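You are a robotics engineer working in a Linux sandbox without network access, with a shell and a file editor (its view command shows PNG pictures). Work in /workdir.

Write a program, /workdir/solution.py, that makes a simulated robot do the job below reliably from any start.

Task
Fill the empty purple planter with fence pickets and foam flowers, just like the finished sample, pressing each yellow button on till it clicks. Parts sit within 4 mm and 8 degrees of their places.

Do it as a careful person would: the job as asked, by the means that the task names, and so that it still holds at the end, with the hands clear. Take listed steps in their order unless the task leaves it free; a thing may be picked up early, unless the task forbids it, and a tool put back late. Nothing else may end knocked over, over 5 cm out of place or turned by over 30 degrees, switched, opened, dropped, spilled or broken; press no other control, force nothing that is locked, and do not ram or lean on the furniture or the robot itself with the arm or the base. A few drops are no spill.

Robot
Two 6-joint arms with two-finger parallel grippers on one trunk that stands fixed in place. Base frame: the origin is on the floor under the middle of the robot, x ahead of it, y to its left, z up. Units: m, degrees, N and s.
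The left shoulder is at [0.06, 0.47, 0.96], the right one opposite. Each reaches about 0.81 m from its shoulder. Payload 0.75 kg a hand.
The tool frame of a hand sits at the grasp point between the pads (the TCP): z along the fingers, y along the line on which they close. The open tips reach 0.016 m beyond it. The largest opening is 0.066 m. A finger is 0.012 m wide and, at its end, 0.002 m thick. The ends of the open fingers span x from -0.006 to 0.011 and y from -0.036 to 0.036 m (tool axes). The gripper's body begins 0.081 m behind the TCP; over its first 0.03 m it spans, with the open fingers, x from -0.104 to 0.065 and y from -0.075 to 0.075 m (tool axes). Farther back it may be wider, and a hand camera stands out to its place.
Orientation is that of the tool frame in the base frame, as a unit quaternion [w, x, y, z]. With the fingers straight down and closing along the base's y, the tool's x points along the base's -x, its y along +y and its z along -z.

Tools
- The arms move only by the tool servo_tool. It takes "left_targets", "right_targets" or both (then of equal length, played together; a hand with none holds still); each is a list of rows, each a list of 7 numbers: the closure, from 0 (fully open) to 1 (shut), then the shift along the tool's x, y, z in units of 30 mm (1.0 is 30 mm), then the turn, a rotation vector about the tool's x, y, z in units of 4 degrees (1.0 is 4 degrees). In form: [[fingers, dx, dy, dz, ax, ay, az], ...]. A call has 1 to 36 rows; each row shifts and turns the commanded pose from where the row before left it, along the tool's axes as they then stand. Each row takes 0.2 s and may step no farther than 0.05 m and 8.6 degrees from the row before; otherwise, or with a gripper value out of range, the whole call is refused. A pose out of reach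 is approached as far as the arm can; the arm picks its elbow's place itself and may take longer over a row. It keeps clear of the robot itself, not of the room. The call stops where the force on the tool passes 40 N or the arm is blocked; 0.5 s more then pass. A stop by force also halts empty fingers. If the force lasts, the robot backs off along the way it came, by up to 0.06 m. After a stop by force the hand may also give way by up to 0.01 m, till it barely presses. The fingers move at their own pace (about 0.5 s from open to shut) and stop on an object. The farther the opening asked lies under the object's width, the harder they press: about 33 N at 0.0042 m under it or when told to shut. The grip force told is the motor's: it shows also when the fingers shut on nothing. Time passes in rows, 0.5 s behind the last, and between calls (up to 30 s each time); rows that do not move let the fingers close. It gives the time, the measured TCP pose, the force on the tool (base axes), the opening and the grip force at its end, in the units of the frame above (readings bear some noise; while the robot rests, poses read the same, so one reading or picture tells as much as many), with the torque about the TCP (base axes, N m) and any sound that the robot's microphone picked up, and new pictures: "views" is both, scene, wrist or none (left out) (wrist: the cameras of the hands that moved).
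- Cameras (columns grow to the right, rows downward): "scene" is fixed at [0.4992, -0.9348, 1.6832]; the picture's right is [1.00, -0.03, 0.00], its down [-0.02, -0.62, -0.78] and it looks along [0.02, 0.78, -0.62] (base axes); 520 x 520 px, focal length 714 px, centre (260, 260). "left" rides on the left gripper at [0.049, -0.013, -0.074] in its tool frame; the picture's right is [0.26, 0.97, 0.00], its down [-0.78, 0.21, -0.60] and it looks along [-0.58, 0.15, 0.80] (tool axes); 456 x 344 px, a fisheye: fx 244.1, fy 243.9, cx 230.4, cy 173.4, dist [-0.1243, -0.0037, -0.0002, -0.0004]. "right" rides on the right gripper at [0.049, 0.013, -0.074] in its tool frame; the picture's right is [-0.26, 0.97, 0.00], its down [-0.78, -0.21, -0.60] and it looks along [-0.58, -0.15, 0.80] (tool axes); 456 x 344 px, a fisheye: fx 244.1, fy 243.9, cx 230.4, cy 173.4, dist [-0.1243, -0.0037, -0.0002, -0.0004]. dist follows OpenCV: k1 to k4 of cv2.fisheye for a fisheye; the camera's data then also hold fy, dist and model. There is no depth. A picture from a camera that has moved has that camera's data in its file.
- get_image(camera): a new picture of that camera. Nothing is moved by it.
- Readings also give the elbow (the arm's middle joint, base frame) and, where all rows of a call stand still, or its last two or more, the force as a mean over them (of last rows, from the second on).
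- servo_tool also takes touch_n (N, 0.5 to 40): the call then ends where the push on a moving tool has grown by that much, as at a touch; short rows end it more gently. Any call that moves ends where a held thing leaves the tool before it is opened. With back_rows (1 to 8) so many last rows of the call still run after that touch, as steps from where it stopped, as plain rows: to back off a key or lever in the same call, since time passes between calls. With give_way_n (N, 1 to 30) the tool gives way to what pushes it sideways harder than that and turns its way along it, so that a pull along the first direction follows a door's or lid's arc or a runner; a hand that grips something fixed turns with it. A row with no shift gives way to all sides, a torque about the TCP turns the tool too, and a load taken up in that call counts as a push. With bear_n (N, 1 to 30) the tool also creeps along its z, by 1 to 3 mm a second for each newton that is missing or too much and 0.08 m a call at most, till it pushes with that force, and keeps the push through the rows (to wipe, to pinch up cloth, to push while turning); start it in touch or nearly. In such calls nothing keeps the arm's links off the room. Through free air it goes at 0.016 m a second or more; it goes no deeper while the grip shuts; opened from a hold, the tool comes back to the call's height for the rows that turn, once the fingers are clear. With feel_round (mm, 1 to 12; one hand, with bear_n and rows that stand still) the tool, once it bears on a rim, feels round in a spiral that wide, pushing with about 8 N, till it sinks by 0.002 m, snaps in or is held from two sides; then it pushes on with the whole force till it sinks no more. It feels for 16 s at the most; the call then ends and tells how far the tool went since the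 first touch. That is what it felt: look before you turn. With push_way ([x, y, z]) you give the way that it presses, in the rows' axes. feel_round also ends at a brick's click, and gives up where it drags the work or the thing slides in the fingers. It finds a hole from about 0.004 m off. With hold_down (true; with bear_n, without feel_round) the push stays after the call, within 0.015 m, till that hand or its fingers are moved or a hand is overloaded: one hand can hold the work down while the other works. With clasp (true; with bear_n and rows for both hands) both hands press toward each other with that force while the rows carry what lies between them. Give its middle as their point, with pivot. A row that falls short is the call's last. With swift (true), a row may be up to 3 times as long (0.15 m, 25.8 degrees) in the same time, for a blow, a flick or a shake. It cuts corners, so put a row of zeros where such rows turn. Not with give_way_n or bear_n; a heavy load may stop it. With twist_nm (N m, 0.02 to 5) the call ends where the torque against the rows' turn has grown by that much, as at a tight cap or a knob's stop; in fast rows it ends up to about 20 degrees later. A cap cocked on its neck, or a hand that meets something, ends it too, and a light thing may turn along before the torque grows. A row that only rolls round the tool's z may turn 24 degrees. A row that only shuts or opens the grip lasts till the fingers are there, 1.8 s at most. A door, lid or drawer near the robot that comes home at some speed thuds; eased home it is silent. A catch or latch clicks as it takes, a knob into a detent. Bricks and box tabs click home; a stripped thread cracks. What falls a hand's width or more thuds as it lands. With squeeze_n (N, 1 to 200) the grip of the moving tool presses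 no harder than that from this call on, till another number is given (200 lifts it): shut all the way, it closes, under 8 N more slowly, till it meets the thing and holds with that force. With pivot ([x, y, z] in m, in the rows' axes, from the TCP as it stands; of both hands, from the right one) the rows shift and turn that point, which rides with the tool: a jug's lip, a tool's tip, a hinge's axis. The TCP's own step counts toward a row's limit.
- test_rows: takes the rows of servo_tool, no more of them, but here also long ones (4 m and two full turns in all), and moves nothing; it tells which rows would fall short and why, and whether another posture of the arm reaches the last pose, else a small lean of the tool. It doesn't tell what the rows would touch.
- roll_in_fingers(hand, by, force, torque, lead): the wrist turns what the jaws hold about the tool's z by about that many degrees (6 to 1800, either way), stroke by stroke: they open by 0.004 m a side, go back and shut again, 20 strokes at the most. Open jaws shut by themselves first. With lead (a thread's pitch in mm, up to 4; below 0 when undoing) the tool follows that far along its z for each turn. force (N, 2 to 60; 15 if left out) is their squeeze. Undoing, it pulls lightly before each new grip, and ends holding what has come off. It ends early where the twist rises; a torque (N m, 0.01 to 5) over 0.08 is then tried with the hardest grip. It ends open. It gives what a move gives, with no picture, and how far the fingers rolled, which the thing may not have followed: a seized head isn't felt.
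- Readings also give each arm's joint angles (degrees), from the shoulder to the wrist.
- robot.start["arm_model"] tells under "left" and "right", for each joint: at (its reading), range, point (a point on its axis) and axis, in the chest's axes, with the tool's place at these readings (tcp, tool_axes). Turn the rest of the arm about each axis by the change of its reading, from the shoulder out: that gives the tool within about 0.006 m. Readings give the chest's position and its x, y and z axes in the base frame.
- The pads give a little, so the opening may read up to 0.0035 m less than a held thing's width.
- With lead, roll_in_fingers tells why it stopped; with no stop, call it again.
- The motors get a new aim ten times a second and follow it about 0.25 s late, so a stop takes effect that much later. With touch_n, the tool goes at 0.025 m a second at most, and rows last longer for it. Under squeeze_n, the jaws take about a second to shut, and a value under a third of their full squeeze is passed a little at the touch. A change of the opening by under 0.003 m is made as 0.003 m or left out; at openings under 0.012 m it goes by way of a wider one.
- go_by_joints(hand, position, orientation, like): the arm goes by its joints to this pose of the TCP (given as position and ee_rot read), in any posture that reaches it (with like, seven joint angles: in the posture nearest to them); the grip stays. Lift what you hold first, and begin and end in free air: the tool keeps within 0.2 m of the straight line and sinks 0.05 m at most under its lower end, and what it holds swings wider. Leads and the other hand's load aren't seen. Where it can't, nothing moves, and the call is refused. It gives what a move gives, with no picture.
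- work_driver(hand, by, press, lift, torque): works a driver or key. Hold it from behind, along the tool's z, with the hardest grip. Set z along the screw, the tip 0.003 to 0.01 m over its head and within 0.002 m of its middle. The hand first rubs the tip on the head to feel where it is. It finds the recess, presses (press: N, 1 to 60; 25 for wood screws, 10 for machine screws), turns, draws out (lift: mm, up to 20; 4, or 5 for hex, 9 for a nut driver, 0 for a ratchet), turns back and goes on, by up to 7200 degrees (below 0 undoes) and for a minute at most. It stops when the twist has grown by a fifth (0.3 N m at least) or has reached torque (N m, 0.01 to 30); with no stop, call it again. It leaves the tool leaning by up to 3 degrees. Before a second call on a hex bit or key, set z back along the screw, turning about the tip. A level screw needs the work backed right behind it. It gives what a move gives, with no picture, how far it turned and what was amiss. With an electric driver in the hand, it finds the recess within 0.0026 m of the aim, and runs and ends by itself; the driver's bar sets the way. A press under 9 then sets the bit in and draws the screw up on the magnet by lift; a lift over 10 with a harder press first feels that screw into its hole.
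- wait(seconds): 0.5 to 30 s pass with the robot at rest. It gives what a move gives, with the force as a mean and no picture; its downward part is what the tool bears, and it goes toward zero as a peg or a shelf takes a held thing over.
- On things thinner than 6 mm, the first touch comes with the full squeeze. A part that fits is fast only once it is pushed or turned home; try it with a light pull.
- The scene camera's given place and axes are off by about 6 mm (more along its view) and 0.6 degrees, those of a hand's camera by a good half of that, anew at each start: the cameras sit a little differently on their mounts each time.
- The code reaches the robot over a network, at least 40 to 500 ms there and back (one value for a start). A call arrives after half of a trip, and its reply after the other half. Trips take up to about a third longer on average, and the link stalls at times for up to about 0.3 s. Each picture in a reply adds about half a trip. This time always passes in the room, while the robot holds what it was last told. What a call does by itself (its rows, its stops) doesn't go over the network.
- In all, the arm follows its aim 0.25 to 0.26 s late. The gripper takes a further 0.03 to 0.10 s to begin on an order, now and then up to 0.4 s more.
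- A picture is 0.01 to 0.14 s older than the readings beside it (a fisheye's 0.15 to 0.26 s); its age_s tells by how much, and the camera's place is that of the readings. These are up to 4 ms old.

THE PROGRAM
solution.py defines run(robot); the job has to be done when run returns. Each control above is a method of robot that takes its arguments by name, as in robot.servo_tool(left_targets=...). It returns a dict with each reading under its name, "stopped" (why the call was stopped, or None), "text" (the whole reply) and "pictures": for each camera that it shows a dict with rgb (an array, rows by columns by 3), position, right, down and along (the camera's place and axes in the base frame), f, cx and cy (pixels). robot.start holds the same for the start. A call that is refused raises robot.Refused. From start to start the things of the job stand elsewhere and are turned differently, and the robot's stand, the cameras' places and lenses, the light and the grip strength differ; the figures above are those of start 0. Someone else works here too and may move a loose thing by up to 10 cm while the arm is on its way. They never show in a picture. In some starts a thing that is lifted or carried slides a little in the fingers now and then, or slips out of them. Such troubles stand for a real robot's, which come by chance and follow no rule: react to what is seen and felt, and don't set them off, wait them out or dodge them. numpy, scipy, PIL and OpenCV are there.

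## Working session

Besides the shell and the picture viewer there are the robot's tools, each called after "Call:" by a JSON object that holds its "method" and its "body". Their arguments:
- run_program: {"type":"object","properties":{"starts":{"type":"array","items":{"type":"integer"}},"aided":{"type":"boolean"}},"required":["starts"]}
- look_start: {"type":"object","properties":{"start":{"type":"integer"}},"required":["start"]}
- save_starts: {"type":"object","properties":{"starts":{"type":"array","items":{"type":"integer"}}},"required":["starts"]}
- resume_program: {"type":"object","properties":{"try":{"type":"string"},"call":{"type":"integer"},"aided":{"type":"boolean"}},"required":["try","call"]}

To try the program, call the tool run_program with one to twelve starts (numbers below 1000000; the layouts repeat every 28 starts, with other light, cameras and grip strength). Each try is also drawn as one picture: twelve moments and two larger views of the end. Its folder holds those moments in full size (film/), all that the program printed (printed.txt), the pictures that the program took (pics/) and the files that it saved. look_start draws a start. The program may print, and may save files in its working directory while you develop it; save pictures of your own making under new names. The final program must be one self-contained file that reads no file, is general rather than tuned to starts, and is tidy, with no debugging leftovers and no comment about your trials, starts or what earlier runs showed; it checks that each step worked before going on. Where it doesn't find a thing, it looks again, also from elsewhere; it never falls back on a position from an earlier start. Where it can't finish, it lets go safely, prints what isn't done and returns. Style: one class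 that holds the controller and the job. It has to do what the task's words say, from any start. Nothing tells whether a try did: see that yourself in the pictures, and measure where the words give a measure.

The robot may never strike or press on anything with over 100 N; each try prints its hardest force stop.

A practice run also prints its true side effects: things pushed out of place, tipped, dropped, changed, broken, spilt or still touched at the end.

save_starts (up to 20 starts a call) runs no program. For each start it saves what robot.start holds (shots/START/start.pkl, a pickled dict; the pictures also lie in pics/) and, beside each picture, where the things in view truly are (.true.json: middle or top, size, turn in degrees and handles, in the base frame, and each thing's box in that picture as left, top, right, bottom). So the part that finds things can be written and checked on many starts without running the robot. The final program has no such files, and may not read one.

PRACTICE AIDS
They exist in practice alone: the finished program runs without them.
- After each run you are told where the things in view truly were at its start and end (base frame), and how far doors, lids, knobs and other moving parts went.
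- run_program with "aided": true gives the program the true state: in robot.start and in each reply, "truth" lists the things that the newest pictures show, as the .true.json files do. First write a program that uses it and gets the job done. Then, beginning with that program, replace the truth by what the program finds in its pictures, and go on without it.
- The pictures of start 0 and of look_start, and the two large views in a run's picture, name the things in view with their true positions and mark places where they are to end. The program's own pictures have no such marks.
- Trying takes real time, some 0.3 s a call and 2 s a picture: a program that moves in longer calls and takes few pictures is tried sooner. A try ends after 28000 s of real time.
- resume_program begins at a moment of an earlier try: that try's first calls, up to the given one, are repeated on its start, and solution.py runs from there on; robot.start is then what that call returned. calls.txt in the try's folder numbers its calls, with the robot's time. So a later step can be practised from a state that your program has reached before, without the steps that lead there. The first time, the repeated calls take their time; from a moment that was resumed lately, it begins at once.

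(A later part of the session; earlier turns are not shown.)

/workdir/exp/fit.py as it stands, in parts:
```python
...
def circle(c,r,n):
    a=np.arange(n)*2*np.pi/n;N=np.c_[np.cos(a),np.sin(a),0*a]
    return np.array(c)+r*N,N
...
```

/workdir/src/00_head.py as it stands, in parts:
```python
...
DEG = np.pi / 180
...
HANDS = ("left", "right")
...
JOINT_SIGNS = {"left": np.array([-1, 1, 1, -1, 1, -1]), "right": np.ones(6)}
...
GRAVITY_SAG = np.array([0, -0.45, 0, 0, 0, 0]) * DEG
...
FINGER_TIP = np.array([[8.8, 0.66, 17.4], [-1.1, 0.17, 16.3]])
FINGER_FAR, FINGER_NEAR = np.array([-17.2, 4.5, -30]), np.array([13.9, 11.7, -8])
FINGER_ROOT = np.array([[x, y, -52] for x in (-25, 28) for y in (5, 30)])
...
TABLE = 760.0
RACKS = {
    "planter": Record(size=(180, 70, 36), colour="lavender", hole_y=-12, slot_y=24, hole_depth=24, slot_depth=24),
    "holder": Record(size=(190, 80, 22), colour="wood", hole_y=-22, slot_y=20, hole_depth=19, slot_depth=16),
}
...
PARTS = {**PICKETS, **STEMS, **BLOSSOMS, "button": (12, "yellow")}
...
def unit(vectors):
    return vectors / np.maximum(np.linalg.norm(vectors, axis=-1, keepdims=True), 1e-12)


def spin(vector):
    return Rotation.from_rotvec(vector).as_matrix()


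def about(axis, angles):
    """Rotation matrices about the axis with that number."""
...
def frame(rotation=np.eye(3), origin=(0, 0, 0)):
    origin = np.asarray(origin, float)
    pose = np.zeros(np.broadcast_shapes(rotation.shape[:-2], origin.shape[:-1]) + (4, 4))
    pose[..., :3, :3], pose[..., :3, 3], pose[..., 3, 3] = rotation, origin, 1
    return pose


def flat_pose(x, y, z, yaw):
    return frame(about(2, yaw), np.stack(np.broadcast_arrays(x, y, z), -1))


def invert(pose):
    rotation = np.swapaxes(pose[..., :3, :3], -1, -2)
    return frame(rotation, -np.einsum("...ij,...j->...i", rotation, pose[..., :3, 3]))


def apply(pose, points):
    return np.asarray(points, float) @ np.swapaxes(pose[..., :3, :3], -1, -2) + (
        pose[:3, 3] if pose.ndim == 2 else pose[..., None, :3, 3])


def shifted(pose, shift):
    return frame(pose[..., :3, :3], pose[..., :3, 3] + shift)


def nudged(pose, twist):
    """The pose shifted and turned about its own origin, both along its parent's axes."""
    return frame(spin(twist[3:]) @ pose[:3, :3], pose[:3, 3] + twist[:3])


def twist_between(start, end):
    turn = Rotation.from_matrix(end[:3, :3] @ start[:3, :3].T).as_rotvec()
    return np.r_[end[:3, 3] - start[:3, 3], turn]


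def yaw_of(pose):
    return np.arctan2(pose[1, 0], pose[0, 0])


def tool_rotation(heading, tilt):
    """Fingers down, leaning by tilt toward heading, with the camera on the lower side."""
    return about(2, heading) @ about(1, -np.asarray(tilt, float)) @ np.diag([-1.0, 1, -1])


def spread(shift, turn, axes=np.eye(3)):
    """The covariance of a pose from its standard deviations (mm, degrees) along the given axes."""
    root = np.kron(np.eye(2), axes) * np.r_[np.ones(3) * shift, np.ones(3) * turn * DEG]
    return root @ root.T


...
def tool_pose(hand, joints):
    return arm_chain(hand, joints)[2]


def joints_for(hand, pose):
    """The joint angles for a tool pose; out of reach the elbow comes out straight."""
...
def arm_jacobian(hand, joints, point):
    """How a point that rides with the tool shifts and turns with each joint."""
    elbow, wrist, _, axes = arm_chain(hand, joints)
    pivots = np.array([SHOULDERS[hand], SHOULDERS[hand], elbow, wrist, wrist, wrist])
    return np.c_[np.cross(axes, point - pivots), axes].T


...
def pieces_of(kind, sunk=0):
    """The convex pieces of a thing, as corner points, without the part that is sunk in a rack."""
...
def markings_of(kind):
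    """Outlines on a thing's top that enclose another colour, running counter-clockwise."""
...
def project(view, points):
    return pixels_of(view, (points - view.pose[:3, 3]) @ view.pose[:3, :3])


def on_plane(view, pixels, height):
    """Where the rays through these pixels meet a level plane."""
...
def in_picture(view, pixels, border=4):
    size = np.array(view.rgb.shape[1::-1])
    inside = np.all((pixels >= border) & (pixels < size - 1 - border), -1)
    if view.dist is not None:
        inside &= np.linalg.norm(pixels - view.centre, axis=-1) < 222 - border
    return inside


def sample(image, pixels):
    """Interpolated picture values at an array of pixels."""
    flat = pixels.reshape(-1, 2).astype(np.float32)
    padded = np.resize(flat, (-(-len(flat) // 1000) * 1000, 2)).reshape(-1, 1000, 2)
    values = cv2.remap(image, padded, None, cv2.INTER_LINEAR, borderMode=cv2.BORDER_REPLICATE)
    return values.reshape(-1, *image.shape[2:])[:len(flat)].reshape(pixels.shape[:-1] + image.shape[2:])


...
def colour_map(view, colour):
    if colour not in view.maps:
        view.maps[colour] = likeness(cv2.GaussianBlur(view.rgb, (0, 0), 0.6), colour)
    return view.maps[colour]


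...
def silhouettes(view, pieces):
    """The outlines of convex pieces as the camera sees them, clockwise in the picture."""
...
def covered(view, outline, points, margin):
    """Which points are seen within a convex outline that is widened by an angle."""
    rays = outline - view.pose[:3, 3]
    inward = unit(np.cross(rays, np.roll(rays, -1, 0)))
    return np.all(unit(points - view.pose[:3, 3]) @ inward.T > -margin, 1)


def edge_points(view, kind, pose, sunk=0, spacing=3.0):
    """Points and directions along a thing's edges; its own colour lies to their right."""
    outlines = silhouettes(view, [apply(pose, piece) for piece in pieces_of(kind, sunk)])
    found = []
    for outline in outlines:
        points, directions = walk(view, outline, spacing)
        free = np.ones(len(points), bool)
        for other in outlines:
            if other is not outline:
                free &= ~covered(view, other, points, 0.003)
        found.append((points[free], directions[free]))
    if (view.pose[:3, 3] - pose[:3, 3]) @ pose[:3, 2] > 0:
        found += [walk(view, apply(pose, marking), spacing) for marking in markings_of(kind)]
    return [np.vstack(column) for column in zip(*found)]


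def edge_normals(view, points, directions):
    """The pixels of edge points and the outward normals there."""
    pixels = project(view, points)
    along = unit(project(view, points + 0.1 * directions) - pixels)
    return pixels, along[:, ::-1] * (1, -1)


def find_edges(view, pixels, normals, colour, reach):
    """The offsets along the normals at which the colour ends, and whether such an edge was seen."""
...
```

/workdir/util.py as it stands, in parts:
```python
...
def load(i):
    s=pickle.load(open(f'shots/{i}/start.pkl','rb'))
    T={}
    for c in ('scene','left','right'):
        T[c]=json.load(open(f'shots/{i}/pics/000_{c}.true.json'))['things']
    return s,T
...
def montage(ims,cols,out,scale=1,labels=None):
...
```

```bash
cd /workdir; python3 - <<'EOF'
s=open('src/00_head.py').read()
s=s.replace('''def edge_points(view, kind, pose, sunk=0, spacing=3.0):
    """Points and directions along a thing's edges; its own colour lies to their right."""
''','''def finger_pieces(opening):
    corners = np.vstack([FINGER_TIP, FINGER_FAR, FINGER_NEAR, FINGER_ROOT]) + (0, opening / 2, 0)
    return [corners, corners * (1, -1, 1)]


def finger_edges(opening):
    """Points and directions along those edges of the fingers that the hand's camera sees sharply."""
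    points, directions = [], []
    for side in (-1, 1):
        near_tip, far_tip, far, near = finger_pieces(opening)[0][:4] * (1, side, 1)
        for start, end, count in ((near_tip, far_tip, 4), (far_tip, far, 12), (near, near_tip, 10)):
            points.append(start + np.linspace(0.15, 0.85, count)[:, None] * (end - start))
            directions.append(np.tile(-side * unit(end - start), (count, 1)))
    return np.vstack(points), np.vstack(directions)


def edge_points(view, kind, pose, sunk=0, spacing=3.0):
    """Points and directions along a thing's edges; its own colour lies to their right."""
    if kind == "fingers":
        points, directions = finger_edges(view.opening)
        return apply(pose, points), directions @ pose[:3, :3].T
''')
s+='''

def colour_of(kind):
    return "dark" if kind == "fingers" else RACKS[kind].colour if kind in RACKS else PARTS[kind][1]


def visible(view, points, pixels, screens):
    """Which points lie in the picture and behind none of the screens (outlines of other things)."""
    free = in_picture(view, pixels)
    distances = np.linalg.norm(points - view.pose[:3, 3], axis=1)
    for outline in screens:
        behind = distances > np.linalg.norm(outline - view.pose[:3, 3], axis=1).min()
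        free &= ~(behind & covered(view, outline, points, 2 / view.focal[0]))
    return free


def best_shift(view, kind, pose, shifts, screens=(), sunk=0, blur=2.0):
    """The shift that lays a thing's edges best on its colour's borders, and the score of that."""
    points, directions = edge_points(view, kind, pose, sunk, spacing=5.0)
    keep = slice(None, None, 1 + len(points) // 120)
    points, directions = points[keep], directions[keep]
    _, normals = edge_normals(view, points, directions)
    pixels = project(view, points + shifts[:, None])
    image = colour_map(view, colour_of(kind))
    contrast = sample(image, pixels - blur * normals) - sample(image, pixels + blur * normals)
    counted = in_picture(view, pixels) & visible(view, points, view.centre + 0 * normals, screens)
    scores = np.sum(contrast * counted, 1) / (0.5 * counted.sum(1) + 0.5 * len(points))
    best = np.argmax(scores - 1e-4 * np.linalg.norm(shifts, axis=1))
    return shifted(pose, shifts[best]), scores[best]


def grid(*spans, step):
    """Shifts that fill a box with these half widths."""
    return np.array(list(product(*[np.arange(-(span // step), span // step + 1) * step for span in spans])), float)


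def fit_edges(view, kind, pose, prior, screens=(), sunk=0, reaches=(5, 3, 2), expected=None):
    """Lays a thing's edges on those in the picture; prior is the covariance of the expected pose."""
    expected = pose if expected is None else expected
    stiffness = np.linalg.inv(prior)
    result = Record(pose=pose, information=np.zeros((6, 6)), count=0, share=0.0, matched=np.zeros((0, 3)), tried=np.zeros((0, 3)))
    for reach in reaches:
        points, directions = edge_points(view, kind, pose, sunk)
        pixels, normals = edge_normals(view, points, directions)
        free = visible(view, points, pixels, screens)
        if free.sum() < 6:
            break
        local, pixels, normals = apply(invert(pose), points[free]), pixels[free], normals[free]
        offsets, seen = find_edges(view, pixels, normals, colour_of(kind), reach)
        targets = pixels + offsets[:, None] * normals
        for scale in (reach, reach * 0.6, reach * 0.45):
            points = apply(pose, local)
            pixels = project(view, points)
            errors = np.sum((targets - pixels) * normals, 1)
            slopes = np.sum((project(view, points + 0.01 * np.eye(3)[:, None]) - pixels) * normals, 2).T / 0.01
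            jacobian = np.c_[slopes, np.cross(points - pose[:3, 3], slopes)]
            weighted = jacobian.T * seen / (1 + (errors / scale) ** 2) ** 2 / 0.7 ** 2
            information = weighted @ jacobian
            step = np.linalg.solve(information + stiffness, weighted @ errors - stiffness @ twist_between(expected, pose))
            pose = nudged(pose, step)
        matched = seen & (abs(errors) < 1.0)
        result = Record(pose=pose, information=information, count=len(local), share=matched.mean(), matched=local[matched], tried=local)
        result.dbg = (targets, seen, matched, errors)  #DBG
    return result
'''
open('src/00_head.py','w').write(s)
EOF
cat > src/10_class.py <<'EOF'


class PlanterJob:
    """The controller and the job."""

    # Where the estimated quantities sit in the state vector.
    OFFSETS = {"left": slice(0, 6), "right": slice(6, 12)}
    PLAY = {"left": slice(12, 18), "right": slice(18, 24)}
    MOUNT = {"left": slice(24, 30), "right": slice(30, 36), "scene": slice(36, 42)}
    PLACE = {"planter": slice(42, 45), "holder": slice(45, 48), "sample": slice(48, 51)}
    PLAY_SPREAD = np.array([0.04, 0.06, 0.06, 0.12, 0.12, 0.12]) * DEG

    def __init__(self, robot):
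        self.robot = robot
        self.state = np.zeros(51)
        self.cov = np.diag(np.r_[np.full(12, 2 * DEG), self.PLAY_SPREAD, self.PLAY_SPREAD,
                                 [4.0] * 3, [0.35 * DEG] * 3, [4.0] * 3, [0.35 * DEG] * 3,
                                 [8.0] * 3, [0.7 * DEG] * 3, [60, 60, 1] * 3] ** 2)
        self.racks, self.parts, self.arms = {}, [], {}
        self.log = []  #DBG
        self.clock = 0  #DBG
        for hand in HANDS:
            pose = self.read_pose(robot.start, hand)
            mount = invert(pose) @ self.given_pose(robot.start["pictures"][hand])
            self.arms[hand] = Record(joints=None, command=pose, mount=mount, closure=0.0, held=None,
                                     bias=GRAVITY_SAG.copy(), sense=np.zeros(6))
        self.absorb_readings(robot.start)

    def say(self, *words):  #DBG
        with open("dbg.txt", "a") as out:  #DBG
            print("%.0f" % self.clock, *[np.round(w, 2) if isinstance(w, (np.ndarray, float)) else w for w in words], file=out)  #DBG

    # ------------------------------------------------------------ readings

    @staticmethod
    def read_pose(reply, hand):
        rotation = Rotation.from_quat(np.roll(reply[hand + "_ee_rot"], -1)).as_matrix()
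        return frame(rotation, np.array(reply[hand + "_position"]) * 1000)

    @staticmethod
    def given_pose(picture):
        left, _, right = np.linalg.svd(np.array([picture["right"], picture["down"], picture["along"]], float).T)
        return frame(left @ right, np.array(picture["position"]) * 1000)

    def absorb_readings(self, reply):
        """Takes over a reply's readings; the play of a joint that has moved is unknown again."""
        self.clock = reply["t"]  #DBG
        for hand, arm in self.arms.items():
            joints = np.delete(reply[hand + "_joint angles"], 2) * DEG * JOINT_SIGNS[hand]
            pose = tool_pose(hand, joints)
            weights = np.r_[[10.0] * 3, [1e3] * 3]
            system = np.vstack([arm_jacobian(hand, joints, pose[:3, 3]) * weights[:, None], np.eye(6) * 2e3])
            misfit = np.r_[twist_between(pose, self.read_pose(reply, hand)) * weights, np.zeros(6)]
            joints = joints + np.linalg.lstsq(system, misfit, rcond=None)[0]
            if arm.joints is not None:
                play, kept = self.PLAY[hand], np.exp(-abs(joints - arm.joints) / (3 * DEG))
                self.state[play] *= kept
                self.cov[play] *= kept[:, None]
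                self.cov[:, play] *= kept
                self.cov[play, play] += np.diag((1 - kept ** 2) * self.PLAY_SPREAD ** 2)
            arm.joints, arm.opening = joints, reply[hand + "_opening"] * 1000
            arm.force = np.array(reply.get(hand + "_mean force", reply[hand + "_force"]))

    def joint_errors(self, hand):
        return self.state[self.OFFSETS[hand]] + self.state[self.PLAY[hand]]

    def true_joints(self, hand):
        return self.arms[hand].joints + self.joint_errors(hand)

    def tool(self, hand):
        return tool_pose(hand, self.true_joints(hand))

    def pose_of(self, thing):
        """A rack's or part's pose in the base frame; a part rides with its hand, rack or stem."""
        if thing.kind in RACKS:
            x, y, yaw = self.state[self.PLACE[thing.name]]
            return flat_pose(x, y, TABLE + RACKS[thing.kind].size[2], yaw)
        return self.carrier_pose(thing.carrier) @ thing.pose

    def carrier_pose(self, carrier):
        return np.eye(4) if carrier is None else self.tool(carrier) if carrier in HANDS else self.pose_of(carrier)

    def set_pose(self, part, pose, carrier):
        part.carrier, part.pose = carrier, invert(self.carrier_pose(carrier)) @ pose

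    # ------------------------------------------------------------ calibration

    def make_view(self, camera, picture):
        view = Record(camera=camera, rgb=picture["rgb"].astype(np.float32), maps={}, given=self.given_pose(picture),
                      focal=np.array([picture["f"], picture.get("fy", picture["f"])]),
                      centre=np.array([picture["cx"], picture["cy"]]),
                      dist=picture["dist"] if picture.get("model") == "fisheye" else None)
        if camera in HANDS:
            view.joints, view.opening = self.arms[camera].joints, self.arms[camera].opening
        self.place_camera(view)
        return view

    def place_camera(self, view):
        correction = self.state[self.MOUNT[view.camera]]
        if view.camera in HANDS:
            view.tool = tool_pose(view.camera, view.joints + self.joint_errors(view.camera))
            view.pose = view.tool @ nudged(self.arms[view.camera].mount, correction)
        else:
            view.tool, view.pose = np.eye(4), nudged(view.given, correction)

    def sensitivity(self, view, rack):
        """A rack's pose (or with None the fingers') and how it seems to move with the state."""
        pose = view.tool if rack is None else self.pose_of(rack)
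        axes, lever = view.tool[:3, :3], pose[:3, 3] - view.pose[:3, 3]
        jacobian = np.zeros((6, len(self.state)))
        jacobian[:, self.MOUNT[view.camera]] = -np.block([[axes, np.cross(axes.T, lever).T], [0 * axes, axes]])
        if rack is not None:
            jacobian[:, self.PLACE[rack.name]] = np.eye(6)[:, [0, 1, 5]]
            if view.camera in HANDS:
                joints = view.joints + self.joint_errors(view.camera)
                moves = -arm_jacobian(view.camera, joints, pose[:3, 3])
                jacobian[:, self.OFFSETS[view.camera]] = jacobian[:, self.PLAY[view.camera]] = moves
        return pose, jacobian

    def learn(self, view, rack, fit, prior):
        """An iterated Kalman update by a fitted pose; False if that contradicts what is known."""
        seen, axes, before = invert(view.pose) @ fit.pose, view.pose[:3, :3], self.state.copy()
        noise = np.linalg.inv(fit.information + np.linalg.inv(prior) / 4) + spread(0.15, 0.08)
        distance = np.linalg.norm(seen[:3, 3])
        noise[:3, :3] += np.outer(axes @ seen[:3, 3], axes @ seen[:3, 3]) * (0.0015 + 6e-6 * distance) ** 2
        for _ in range(4):
            pose, jacobian = self.sensitivity(view, rack)
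            surprise = twist_between(pose, view.pose @ seen) + jacobian @ (self.state - before)
            inverse = np.linalg.inv(jacobian @ self.cov @ jacobian.T + noise)
            gain = self.cov @ jacobian.T @ inverse
            self.state = before + gain @ surprise
            self.place_camera(view)
        fit.chi, fit.surprise = surprise @ inverse @ surprise, surprise  #DBG
        if surprise @ inverse @ surprise > 45:
            self.state = before
            self.place_camera(view)
            return False
        self.cov -= gain @ jacobian @ self.cov
        self.cov = (self.cov + self.cov.T) / 2
        return True

    def loosen(self, rack, shift, turn):
        """Allows for a rack having moved by about that many millimetres and degrees."""
        place = self.PLACE[rack.name]
        self.cov[place, place] += np.diag([shift, shift, turn * DEG]) ** 2

    def expectation(self, view, rack):
        """A rack's expected pose and a generous covariance for fitting it."""
        pose, jacobian = self.sensitivity(view, rack)
        return pose, 4 * jacobian @ self.cov @ jacobian.T + spread(2, 1)

    def calibrate_mount(self, view):
        """Finds where a hand's camera truly sits from the fingers in its picture."""
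        pose, prior = self.expectation(view, None)
        start, _ = best_shift(view, "fingers", pose, grid(9, 9, 9, step=1) @ pose[:3, :3].T)
        fit = fit_edges(view, "fingers", start, prior, expected=pose)
        return fit.share > 0.6 and self.learn(view, None, fit, prior)

    def screens(self, view, *left_out):
        """The outlines of the parts and fingers that may hide something else in a view."""
        pieces = []
        for part in self.parts:
            if part.pose is not None and not any(part is other for other in left_out):
                pose = self.pose_of(part)
                pieces += [apply(pose, piece) for piece in pieces_of(part.kind, part.sunk)]
        pieces = [piece for piece in pieces if in_picture(view, project(view, piece), -30).any()]
        if view.camera in HANDS:
            pieces += [apply(view.tool, piece) for piece in finger_pieces(view.opening)]
        return silhouettes(view, pieces)

    def track(self, view, rack):
        """Refines the calibration and a rack's place; None if the view shows too little of the rack."""
        pose, prior = self.expectation(view, rack)
        if in_picture(view, project(view, apply(pose, pieces_of(rack.kind)[0]))).mean() < 0.2:
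            return None
        fit = fit_edges(view, rack.kind, pose, prior, self.screens(view))
        self.last_fit = fit  #DBG
        if fit.count < 40:
            return None
        return bool(fit.share > 0.55 and self.learn(view, rack, fit, prior))

    def rack_candidates(self, view, kind):
        """Fits a rack to each patch of its colour, the best fit first."""
        mask = cv2.morphologyEx(np.uint8(colour_map(view, colour_of(kind)) > 0.5), cv2.MORPH_OPEN, np.ones((2, 2)))
        count, labels = cv2.connectedComponents(cv2.morphologyEx(mask, cv2.MORPH_CLOSE, np.ones((5, 5))))
        height, fits = TABLE + RACKS[kind].size[2], []
        prior = spread((20, 20, 20 if view.camera in HANDS else 8), (3, 3, 15))
        screens = self.screens(view, *self.parts)
        for label in range(1, count):
            pixels = np.argwhere(labels == label)[:, ::-1]
            if len(pixels) < 200:
                continue
            points = on_plane(view, pixels, height - 5)[:, :2]
            middle, sides, angle = cv2.minAreaRect(np.float32(points))
            if not (self.in_work_area(middle) and 70 < max(sides) < 330 and min(sides) > 25):
                continue
            yaw = (angle + 90 * (sides[1] > sides[0])) * DEG
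            shifts = grid(20 + abs(max(sides) - 185) / 2, 20 + abs(min(sides) - 75) / 2, 0, step=4)
            flips = []
            for flip in (0, np.pi) if markings_of(kind) else (0,):
                tries = [best_shift(view, kind, flat_pose(*middle, height, turn), shifts @ about(2, turn).T)
                         for turn in yaw + flip + np.arange(-16, 17, 4) * DEG]
                start = max(tries, key=lambda found: found[1])[0]
                flips.append(fit_edges(view, kind, start, prior, screens, reaches=(7, 5, 3, 2, 2)))
            fits.append(max(flips, key=lambda fit: fit.share))
            fits[-1].prior = prior
        return sorted((fit for fit in fits if fit.count >= 40), key=lambda fit: -fit.share)

    @staticmethod
    def in_work_area(point):
        return 150 < point[0] < 720 and -450 < point[1] < 560

    def adopt(self, view, name, fit):
        """Takes a fit for the rack of that name, wherever that was believed to be."""
        place, state, cov = self.PLACE[name], self.state.copy(), self.cov.copy()
        rack = self.racks.get(name) or Record(name=name, kind="holder" if name == "holder" else "planter")
        self.state[place] = *fit.pose[:2, 3], yaw_of(fit.pose)
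        self.cov[place] = self.cov[:, place] = 0
        self.loosen(rack, 60, 30)
        if self.learn(view, rack, fit, fit.prior):
            self.racks[name] = rack
            return True
        self.state, self.cov = state, cov
        self.place_camera(view)
        return False
EOF
cat > dev.py <<'EOF'
import glob,pickle,json,sys,os,time
import numpy as np,cv2,util
np.set_printoptions(precision=2,suppress=True,linewidth=200)
def source(extra=()):
    return ''.join(open(f).read() for f in sorted(glob.glob('/workdir/src/[0-9]*.py'))+list(extra))
open('/workdir/lib.py','w').write(source())
from lib import *
PlanterJob.say=lambda self,*w:print(*[np.round(x,2) if isinstance(x,(np.ndarray,float)) else x for x in w])
def draw(view,items,scale=2,gamma=.75,crop=None):
    """items: (kind,pose,sunk) or fit"""
    im=cv2.resize((255*(view.rgb[...,::-1]/255.)**gamma).astype(np.uint8),None,fx=scale,fy=scale,interpolation=cv2.INTER_CUBIC)
    def dot(p,c):
        x,y=np.round((p+.5)*scale-.5).astype(int)
        if 0<=x<im.shape[1] and 0<=y<im.shape[0]: cv2.circle(im,(int(x),int(y)),1 if scale>2 else 0,c,-1) if scale!=2 else cv2.rectangle(im,(int(x),int(y)),(int(x)+1,int(y)+1),c,-1)
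    for it in items:
        if isinstance(it,tuple):
            for p in project(view,edge_points(view,*it)[0]): dot(p,(0,255,255))
        elif hasattr(it,'dbg'):
            t,seen,m,e=it.dbg
            for p,s,k in zip(t,seen,m): dot(p,(0,255,0) if k else (0,0,255) if s else (255,0,255))
    if crop is not None:
        x0,y0,x1,y1=[int(max(0,c)*scale) for c in crop];im=im[y0:y1,x0:x1]
    return im
def job_at(start): return PlanterJob(Record(start=start))
EOF
cat > t1.py <<'EOF'
from dev import *
ims=[]
for i in range(28):
    s,T=util.load(i);j=job_at(s);t0=time.time()
    tr={t['name']:t for c in T for t in T[c]}
    out=[]
    for c in('left','right','scene'):
        v=j.make_view(c,s['pictures'][c]);its=[]
        if c!='scene':
            ok=j.calibrate_mount(v);out.append((ok,j.state[j.MOUNT[c]][:3].round(1)))
        for kind in RACKS:
            F=j.rack_candidates(v,kind);its+=F
            out.append(c[0]+kind[0]+':'+' '.join('%.2f/%d'%(f.share,f.count) for f in F))
        if i<3: ims.append(draw(v,its,1))
    print(i,'%.1f'%(time.time()-t0),*out)
util.montage(ims,3,'v/a.png')
EOF
python3 t1.py
```

```text
0 0.8 (True, array([ 2.1, -1.6,  3.8])) lp:0.79/179 0.38/45 lh:0.40/45 (True, array([-3.1,  4.6,  8.3])) rp: rh: sp:0.91/149 0.52/143 0.21/141 sh:0.23/70
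1 1.2 (True, array([ 0.8,  2.1, -3.1])) lp:1.00/221 0.33/134 lh: (True, array([-4.1,  1. ,  3. ])) rp:0.98/169 rh:0.69/97 sp:0.68/154 0.38/134 0.19/95 sh:0.45/111
2 0.9 (True, array([-5.4,  3.1,  0.8])) lp:0.90/181 0.27/162 0.10/203 lh:0.66/47 0.05/40 (True, array([ 3. ,  2.7, -4.2])) rp:0.87/120 0.15/62 rh:0.71/109 sp:0.79/178 0.45/209 0.16/207 sh:0.60/47 0.53/83
3 0.8 (True, array([ 0.6, -0.4, -5.4])) lp:0.79/189 0.23/128 0.15/151 lh: (True, array([-6. , -3.1,  3.4])) rp: rh:0.70/113 sp:0.72/222 0.35/185 0.10/163 sh:0.53/135 0.52/46 0.31/68 0.24/89
4 1.0 (True, array([ 0.7, -0.2, -3.6])) lp:0.84/197 0.51/162 0.20/176 lh:0.03/98 (True, array([ 1.5, -2.4,  0. ])) rp:0.88/187 rh:0.73/106 sp:0.78/161 0.45/215 0.18/194 sh:0.53/60 0.49/72 0.11/129
5 0.7 (True, array([-4.8, -0.6,  1.5])) lp:0.82/206 0.27/139 lh: (True, array([-0.7,  1.9, -0.5])) rp: rh:0.68/87 sp:0.73/199 0.44/172 0.14/220 sh:0.78/128 0.30/71
6 1.0 (True, array([-0.8,  2.3,  5.4])) lp:0.80/170 0.54/126 0.23/133 0.10/186 lh:0.05/66 (True, array([-1.1,  3.8,  2.4])) rp:0.18/85 rh:0.75/104 0.74/86 0.25/108 sp:0.82/187 0.45/210 0.18/207 sh:0.54/79 0.46/70 0.31/89 0.31/62 0.29/75 0.26/80
7 0.8 (True, array([-2.5, -0.2,  1.3])) lp:0.91/140 0.44/117 0.30/134 lh: (True, array([5.9, 3. , 3.2])) rp: rh:0.76/86 sp:0.94/177 0.56/218 0.37/142 sh:0.68/74 0.31/74
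8 0.6 (True, array([ 1.9,  4.9, -6.3])) lp:0.91/196 0.70/125 0.39/141 lh: (True, array([ 2.1,  1.1, -6.6])) rp:0.09/87 rh:0.78/69 sp: sh:0.19/80
9 0.7 (True, array([-2.9, -0.4,  4.6])) lp:0.69/151 0.63/98 0.35/130 lh: (True, array([-0.7, -6.5,  3.3])) rp: rh:0.76/123 0.60/88 0.45/96 sp:0.23/200 sh:0.78/134 0.28/71 0.25/92
10 0.8 (True, array([-0.9,  4. ,  1.8])) lp:0.99/206 0.46/56 0.21/133 lh:0.22/41 (True, array([0.3, 1.3, 2.8])) rp:0.88/119 rh:0.79/89 0.27/62 0.24/121 sp:0.66/149 0.32/133 sh:0.61/109
11 0.8 (True, array([-1.3,  1.5, -4.6])) lp:0.74/206 0.35/166 0.25/147 lh: (True, array([ 1.7,  2.3, -2.4])) rp:0.48/71 rh:0.78/94 sp:0.73/176 0.44/156 0.14/189 sh:0.79/99 0.33/63 0.27/64
12 1.1 (True, array([-3.5, -2.8,  0.4])) lp:0.75/137 0.65/171 0.35/161 lh: (True, array([ 0.4, -0.7, -3.6])) rp:0.98/42 rh:0.59/107 sp:0.76/192 0.55/164 0.50/137 0.23/137 sh:0.49/68 0.16/75 0.15/68
13 0.7 (True, array([-0.3,  4.9,  2.3])) lp: lh:0.13/69 (True, array([ 1. , -2.3, -2.2])) rp:0.89/120 0.60/133 rh:0.76/92 0.55/47 sp:0.82/194 0.43/271 0.22/244 sh:0.91/75
14 0.9 (True, array([-7. , -1.7,  0.1])) lp:0.82/211 0.44/132 0.26/141 lh:0.08/49 (True, array([ 1. , -1.6, -1.9])) rp: rh:0.73/91 sp:0.55/150 0.40/144 0.30/133 sh:0.68/57 0.24/62 0.12/74
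15 0.8 (True, array([ 3.8,  3. , -0.2])) lp:0.78/135 0.32/72 0.28/137 lh:0.14/43 (True, array([ 0.4, -1.1,  1.2])) rp: rh: sp:0.74/175 0.59/152 0.20/158 sh:0.73/101 0.29/75 0.29/56
16 0.9 (True, array([ 2.1,  0.5, -4.5])) lp:0.47/152 0.33/169 0.22/159 0.20/127 lh: (True, array([-1.1,  1.1,  1.1])) rp:0.70/152 rh:0.74/114 0.43/106 sp:0.80/177 0.56/254 0.16/238 sh:0.52/73
17 0.9 (True, array([ 5. ,  0.8, -0.6])) lp:0.98/179 0.65/126 0.36/140 lh: (True, array([ 5.3, -0.5, -3. ])) rp:0.95/110 0.08/86 rh:0.77/86 sp:0.91/203 0.57/178 0.21/213 sh:0.54/124 0.22/94
18 0.9 (True, array([-0. ,  4.3, -0.4])) lp:0.98/199 0.67/76 0.27/128 lh: (True, array([1.6, 1.7, 2.3])) rp:0.66/158 rh:0.81/86 0.46/97 sp:0.51/201 0.29/153 0.13/183 sh:0.45/75 0.28/71
19 0.8 (True, array([-8.1,  2.9,  6.3])) lp:0.70/137 0.22/151 lh: (True, array([ 0.3, -0.1,  0.7])) rp:0.74/109 rh:0.80/91 0.48/83 sp:0.85/188 0.45/237 0.16/228 sh:0.36/107
20 0.8 (True, array([ 1.8, -2.3, -4.4])) lp:0.88/171 0.23/139 0.16/79 lh: (True, array([-4.7, -1.9,  1.7])) rp: rh:0.74/101 0.46/85 0.38/90 0.21/84 sp:0.42/165 sh:0.46/134
21 0.8 (True, array([-4.7,  2.6,  1.6])) lp:0.86/151 lh:0.12/65 (True, array([ 0.6, -1.5,  1.2])) rp:0.63/114 rh:0.73/113 0.70/100 0.21/56 sp:0.72/228 0.52/188 0.17/175 sh:0.55/135 0.27/98 0.21/94
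22 0.9 (True, array([-1.4,  1.2, -0.4])) lp:0.94/182 0.34/126 0.26/47 lh: (True, array([ 8.6,  2.8, -4.7])) rp:0.85/120 rh:0.78/88 sp:0.31/143 0.27/181 0.25/138 sh:0.46/71
23 0.8 (True, array([2.2, 2.6, 3.3])) lp:0.89/151 0.72/94 0.35/145 lh:0.70/67 (True, array([ 4.4, -1.5,  0.9])) rp: rh:0.71/128 sp:0.70/145 0.41/149 sh:0.58/99 0.23/56
24 0.9 (True, array([0.7, 1. , 6.8])) lp:0.74/193 0.20/162 0.10/249 lh:0.79/42 (True, array([0.4, 1.8, 2.5])) rp:0.65/49 rh:0.77/92 0.22/46 sp:0.74/168 0.37/209 0.26/146 sh:0.58/73
25 0.8 (True, array([-1.8,  1.6,  0.8])) lp:0.79/144 0.30/132 0.19/175 lh:0.79/56 (True, array([ 0.8, -0.4, -1.8])) rp:0.29/49 rh:0.74/106 sp:0.22/114 sh:0.63/73 0.14/106
26 0.7 (True, array([2.9, 3.4, 2.7])) lp:0.69/96 lh:0.10/77 (True, array([-2.3, -2. ,  6.4])) rp:0.18/97 rh:0.82/94 sp:0.70/171 0.34/218 0.26/149 sh:0.25/88
27 0.9 (True, array([-2.6, -0.2,  2.5])) lp:0.77/173 0.36/148 0.34/135 lh: (True, array([ 5.5,  1.9, -8.6])) rp:0.82/142 rh:0.74/94 0.39/84 0.23/84 0.15/80 0.10/50 sp:0.68/202 0.51/163 0.19/199 sh:0.45/137 0.27/93
```

View /workdir/v/a.png

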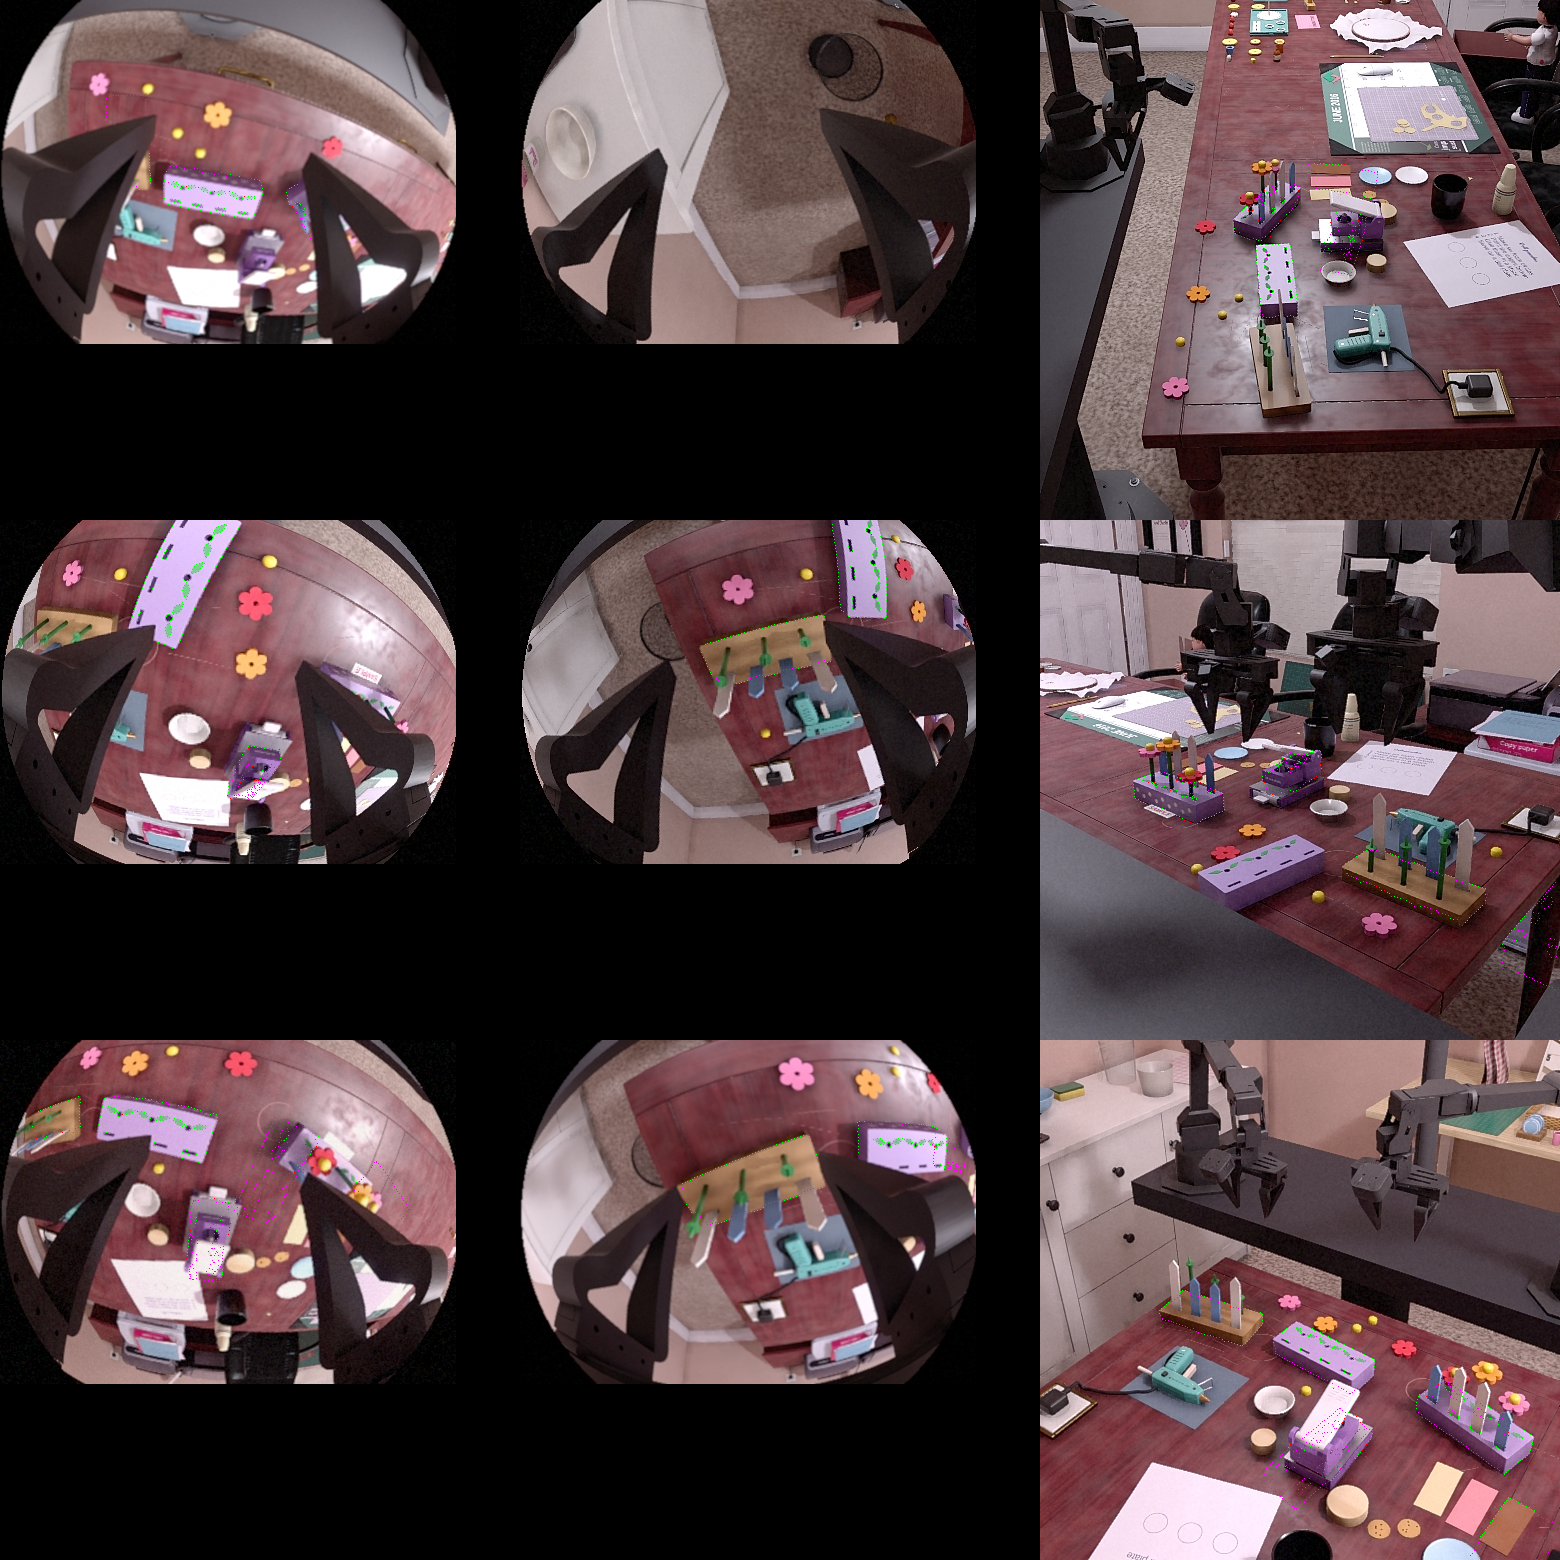

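```bash
cd /workdir; cat > src/20_motion.py <<'EOF'

    # ------------------------------------------------------------ motion

    def send(self, hand, commands=(), still=0, look=False, **options):
        """Plays commanded poses as rows, then rows at rest. Returns the reply."""
        arm, rows = self.arms[hand], []
        for pose in commands:
            step = twist_between(np.eye(4), invert(arm.command) @ pose)
            count = int(max(np.linalg.norm(step[:3]) / 48, np.linalg.norm(step[3:]) / (8.3 * DEG))) + 1
            for share in np.arange(count) / count:
                shift = spin(step[3:] * share).T @ step[:3] / count
                rows.append([arm.closure, *shift / 30, *step[3:] / count / (4 * DEG)])
            arm.command = pose
        rows = np.array(rows + [[arm.closure] + [0] * 6] * (still + 2 * look), float).tolist()
        for first in range(0, len(rows), 36):
            views = "wrist" if look and first + 36 >= len(rows) else "none"
            reply = self.robot.servo_tool(**{hand + "_targets": rows[first:first + 36]}, views=views, **options)
            self.absorb_readings(reply)
            self.log.append(dict(reply, hand=hand, command=arm.command, sense=arm.sense.copy(), options=options, state=self.state.copy()))  #DBG
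            notes = [line for line in reply["text"].split("\n") if not line.startswith(("left_", "right_", "chest", "t:", "stops so", "left joints", "right joints"))]  #DBG
            if notes:  #DBG
                self.say("   >>", *notes)  #DBG
            if "commanded pose is now the measured" in reply["text"]:
                arm.command = tool_pose(hand, arm.joints)
                arm.bias, arm.sense = GRAVITY_SAG.copy(), np.zeros(6)
            if reply["stopped"]:
                break
        return reply

    def follow(self, hand, path, learn=True, **options):
        """Moves through true joint angles, leading each joint by what its friction holds it back."""
        arm, errors = self.arms[hand], self.joint_errors(hand)
        reached, moved, commands = self.true_joints(hand), np.zeros(6, bool), []
        aim = joints_for(hand, arm.command)
        for joints in path:
            going = abs(joints - reached) > 0.04 * DEG
            arm.sense = np.where(going, np.sign(joints - reached), arm.sense)
            reached, moved = np.where(going, joints, reached), moved | going
            aim = np.where(going, joints - errors + arm.bias + arm.sense * FRICTION_LAG, aim)
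            commands.append(tool_pose(hand, aim))
        reply = self.send(hand, commands, **options)
        if learn and not reply["stopped"]:
            bias = np.clip(aim - arm.joints - arm.sense * FRICTION_LAG, -2 * DEG, 2 * DEG)
            arm.bias = np.where(moved, arm.bias + 0.8 * (bias - arm.bias), arm.bias)
        return reply

    def straight(self, hand, start, end, step=25.0):
        """Joint angles along a straight move of the tool."""
        twist = twist_between(start, end)
        count = int(max(np.linalg.norm(twist[:3]) / step, np.linalg.norm(twist[3:]) / (6 * DEG))) + 1
        return joints_for(hand, np.array([nudged(start, twist * (row + 1) / count) for row in range(count)]))

    def glide(self, hand, goal, step=25.0, **options):
        return self.follow(hand, self.straight(hand, self.tool(hand), goal, step), **options)

    def settle(self, hand, goal, point=(0, 0, TIP_Z), tolerance=0.7, tries=4):
        """Corrects the pose till a point in the tool frame is near where it has to be."""
        for attempt in range(tries + 1):
            miss = apply(self.tool(hand), point) - apply(goal, point)
            self.say("  settle", miss, (self.true_joints(hand) - joints_for(hand, goal)) / DEG, self.arms[hand].bias / DEG)  #DBG
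            if np.linalg.norm(miss * (1, 1, 0.6)) < tolerance or attempt == tries:
                return miss
            self.follow(hand, [joints_for(hand, goal)], still=1)

    @staticmethod
    def swing(hand, start, end):
        """Joint angles along a move in which all joints turn evenly."""
        poses = tool_pose(hand, np.linspace(start, end, 9))
        twists = np.array([twist_between(*pair) for pair in zip(poses, poses[1:])])
        shift, turn = np.linalg.norm(twists.reshape(-1, 2, 3), axis=2).sum(0)
        return np.linspace(start, end, int(max(shift / 32, turn / (6.5 * DEG), abs(end - start).max() / (9 * DEG))) + 2)[1:]

    def grip(self, hand, opening, **options):
        self.arms[hand].closure = float(np.clip(1 - opening / FULL_OPENING, 0, 1))
        return self.send(hand, still=3, **options)

    def picture(self, camera):
        """A new view from a camera at rest, calibrated on the racks that it shows."""
        reply = self.robot.get_image(camera=camera)
        self.log.append(dict(self.log[-1] if self.log else self.robot.start, **reply))  #DBG
        view = self.make_view(camera, reply["pictures"][camera])
        view.tracked = {}
        for name, rack in self.racks.items():
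            self.last_fit = None  #DBG
            view.tracked[name] = self.track(view, rack)
            if self.last_fit is not None:  #DBG
                self.say("  track", camera, name, view.tracked[name], self.last_fit.share, self.last_fit.count, getattr(self.last_fit, "chi", ""), getattr(self.last_fit, "surprise", np.zeros(6)) * np.r_[1, 1, 1, [1 / DEG] * 3])  #DBG
        self.log[-1].update(view_pose=view.pose, camera=camera, state=self.state.copy(), parts=[(p.kind, self.pose_of(p), p.sunk) for p in self.parts if p.pose is not None])  #DBG
        return view
EOF
cat > exp/x_common.py <<'EOF'

    def truth_setup(self):
        T={}
        for t in self.robot.start['truth']: T.setdefault(t['name'],[]).append(t)
        self.T=T
        for name,key in(('planter','doll planter'),('holder','stick holder'),('sample','sample planter')):
            if key not in T: continue
            t=T[key][0];self.racks[name]=Record(name=name,kind='holder' if name=='holder' else 'planter')
            p=self.PLACE[name];self.state[p]=t['centre'][0]*1e3,t['centre'][1]*1e3,t['yaw']*DEG
            self.cov[p,p]=np.diag([1,1,.5*DEG] if name!='sample' else [10,10,DEG])**2
        H=self.racks['holder']
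        for x,k in zip(SLOT_X,('tall','short','short','tall')):
            self.parts.append(Record(kind=k+' picket',carrier=H,pose=frame(about(0,4*DEG),(x,20.5,-16)),sunk=16))
        for x,k in zip(HOLE_X,('short','medium','tall')):
            self.parts.append(Record(kind=k+' stem',carrier=H,pose=frame(origin=(x,-22,-19)),sunk=19))
        for h in HANDS:
            v=self.make_view(h,self.robot.start['pictures'][h]);self.say('mount',self.calibrate_mount(v),self.state[self.MOUNT[h]])
    def over(self,h,goal,high=1040):
        a=self.tool(h);a2=a.copy();a2[2,3]=max(a[2,3],high);b=goal.copy();b[2,3]=max(goal[2,3],high)
        for p in(a2,b):
            while joints_for(h,p)[2]<28*DEG: p[:2,3]-=5*unit(p[:2,3]-SHOULDERS[h][:2])
        path=np.vstack([self.straight(h,a,a2),self.swing(h,joints_for(h,a2),joints_for(h,b)),self.straight(h,b,goal)])
        return self.follow(h,path,still=2)
    def first(self,h,name):
        P=self.pose_of(self.racks[name])
        d=P[:2,3]-SHOULDERS[h][:2];hd=np.arctan2(d[1],d[0])
        for k,(dh,t,z) in enumerate(((0,10,1010),(.6,15,990),(-.6,15,980))):
            R=tool_rotation(hd+dh,t*DEG);g=frame(R,np.r_[P[:2,3]+R[:2,0]*70,z])
            while joints_for(h,g)[2]<30*DEG: g[:2,3]-=5*unit(d)
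            self.over(h,g,z);v=self.picture(h)
            if not v.tracked[name]:
                F=self.rack_candidates(v,self.racks[name].kind);F=[f for f in F if np.linalg.norm(f.pose[:2,3]-P[:2,3])<60]
                self.say('refind',[f.share for f in F],F and self.learn(v,self.racks[name],F[0],F[0].prior))
            self.calibrate_mount(v)
        self.say('offsets',self.state[self.OFFSETS[h]]/DEG)
    def refit(self,v,part,prior):
        f=fit_edges(v,part.kind,self.pose_of(part),prior,self.screens(v,part),part.sunk,reaches=(8,5,3,2))
        self.say(' fit',part.kind,f.share,f.count,twist_between(self.pose_of(part),f.pose)*np.r_[1,1,1,[1/DEG]*3])
        if f.share>.5: self.set_pose(part,f.pose,part.carrier)
        return f
    def truth(self,*names):
        self.say('  truth',[(t['name'],t['centre'],t['yaw'],t['tilt'],t['foot_top_z']) for t in self.log[-1].get('truth',[]) if any(n in t['name'] for n in names)])
def run(robot):
    j=PlanterJob(robot)
    try: experiment(j)
    except Exception: traceback.print_exc()
    pickle.dump(j.log,open('log.pkl','wb'))
EOF
cat > exp/x1.py <<'EOF'
def transfer(j,h,part,target,tilt,below,heading_pick,heading_place,width):
    L=PARTS[part.kind][0]
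    def G(P,heading):
        if part.kind in PICKETS: a=min((0,np.pi),key=lambda a:-np.cos(yaw_of(P)+a-heading))
        else: a=heading-yaw_of(P)
        R=tool_rotation(a,tilt*DEG);return frame(R,np.array([0,0,L-below])-R@[PAD_X,0,9])
    g=G(j.pose_of(part),heading_pick)
    j.arms[h].closure=1-30/66
    pre=lambda:shifted(j.pose_of(part)@g,(0,0,below+12))
    j.say('q',joints_for(h,pre())/DEG)
    j.over(h,pre());v=j.picture(h);j.refit(v,part,spread((.7,.7,.3),(3,3,3)))
    j.settle(h,pre());v=j.picture(h);j.refit(v,part,spread((.7,.7,.3),(3,3,3)))
    goal=j.pose_of(part)@g
    j.glide(h,goal,10,still=1);j.settle(h,goal);v=j.picture(h)
    j.grip(h,0);j.say('opening',j.arms[h].opening,j.arms[h].force)
    j.set_pose(part,j.pose_of(part),h);j.say('inhand',twist_between(invert(g),part.pose)*np.r_[1,1,1,[1/DEG]*3]);part.pose=invert(g);part.sunk=0
    j.glide(h,shifted(j.tool(h),j.pose_of(part)[:3,2]*35),8,still=2);j.say('opening',j.arms[h].opening,j.arms[h].force)
    v=j.picture(h);j.truth(part.kind.split()[1])
    rack=j.racks['planter']
    def aim(z):
        P=j.pose_of(rack)@frame(origin=(*target,z));return P@G(P,heading_place)@invert(g)@invert(part.pose)
    j.over(h,aim(12));
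    for k in range(2):
        v=j.picture(h);f=j.refit(v,part,spread((3,1,1),(1,3,1),j.tool(h)[:3,:3]))
        j.glide(h,aim(4),8,still=1);j.settle(h,aim(4),part.pose[:3,3])
    v=j.picture(h);j.picture('scene')
    foot=lambda:apply(invert(j.pose_of(rack)),j.pose_of(part)[:3,3])-(*target,0)
    j.say('foot',foot(),j.arms[h].force)
    j.glide(h,aim(-8),2,learn=False,touch_n=4);j.say('foot',foot(),j.arms[h].force)
    v=j.picture(h)
    if foot()[2]>-3:
        way=j.tool(h)[:3,:3].T@[0,0,-1]
        j.send(h,still=4,bear_n=8,feel_round=4,push_way=way.tolist());j.say('foot',foot(),j.arms[h].force,'cmd',twist_between(tool_pose(h,j.arms[h].joints),j.arms[h].command))
        v=j.picture(h)
    if foot()[2]>-20:
        j.glide(h,shifted(j.tool(h),(0,0,-26-foot()[2])),4,learn=False,touch_n=8);j.say('foot',foot(),j.arms[h].force)
    v=j.picture(h);j.truth(part.kind.split()[1],'doll')
    j.grip(h,width+14);j.set_pose(part,j.pose_of(rack)@frame(origin=(*target,-24)),rack);part.sunk=24
    j.glide(h,shifted(j.tool(h),(0,0,below+15)),10,still=1);v=j.picture(h);j.refit(v,part,spread((.7,.7,3),(3,3,3)));j.truth(part.kind.split()[1],'doll')
def experiment(j):
    j.truth_setup();h='right'
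    j.over('left',frame(tool_rotation(0,0),(300,480,1080)))
    j.first(h,'holder');j.first(h,'planter')
    P=j.pose_of(j.racks['planter']);d=apply(P,[(x,24,0) for x in SLOT_X])-SHOULDERS[h];j.say('dist',np.linalg.norm(d[:,:2],axis=1))
    o=np.argsort(np.linalg.norm(d[:,:2],axis=1))
    transfer(j,h,j.parts[3],(SLOT_X[o[1]],24),20,20,np.pi/2,np.pi/2,4)
    transfer(j,h,j.parts[2],(SLOT_X[o[0]],24),10,18,np.pi/2,np.pi/2,4)
    transfer(j,h,j.parts[6],(0,-12),30,45,.8,.9,8)
    transfer(j,h,j.parts[5],(55*np.sign(SLOT_X[o[0]]),-12),0,3,.5,.5,4)
EOF
cat > build.py <<'EOF'
import sys,glob,re
args=sys.argv[1:]
final='final' in args;extra=[a for a in args if a.endswith('.py')]
files=sorted(glob.glob('/workdir/src/[0-9]*.py'))
if extra: files=[f for f in files if not f.endswith('99_run.py')]
s=''.join(open(f).read() for f in files+extra)
if final: s=''.join(l for l in s.splitlines(True) if '#DBG' not in l)
open('/workdir/solution.py','w').write(s);compile(s,'solution.py','exec');print(len(s.splitlines()),'lines')
EOF
python3 build.py exp/x_common.py exp/x1.py
python3 - <<'EOF'
import util,numpy as np
for i in range(28):
    s,T=util.load(i);tr={t['name']:t for c in T for t in T[c]}
    p=tr['doll planter'];h=tr['stick holder']
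    print(i,p['centre'][:2],p['yaw'],h['centre'][:2],h['yaw'],'Rdist %.2f'%np.hypot(p['centre'][0]-.06,p['centre'][1]+.47),len(s['truth']) if 'truth' in s else '')
EOF
```

```text
850 lines
0 [0.496, 0.136] -87.0 [0.499, -0.09] -82.0 Rdist 0.75 
1 [0.332, 0.041] 171.0 [0.45, -0.135] -90.0 Rdist 0.58 
2 [0.429, 0.113] -96.0 [0.438, -0.14] -82.0 Rdist 0.69 
3 [0.452, 0.106] -80.0 [0.458, -0.148] -89.0 Rdist 0.70 
4 [0.386, 0.08] -95.0 [0.461, -0.137] -83.0 Rdist 0.64 Traceback (most recent call last):
  File "<stdin>", line 4, in <module>
KeyError: 'stick holder'
```

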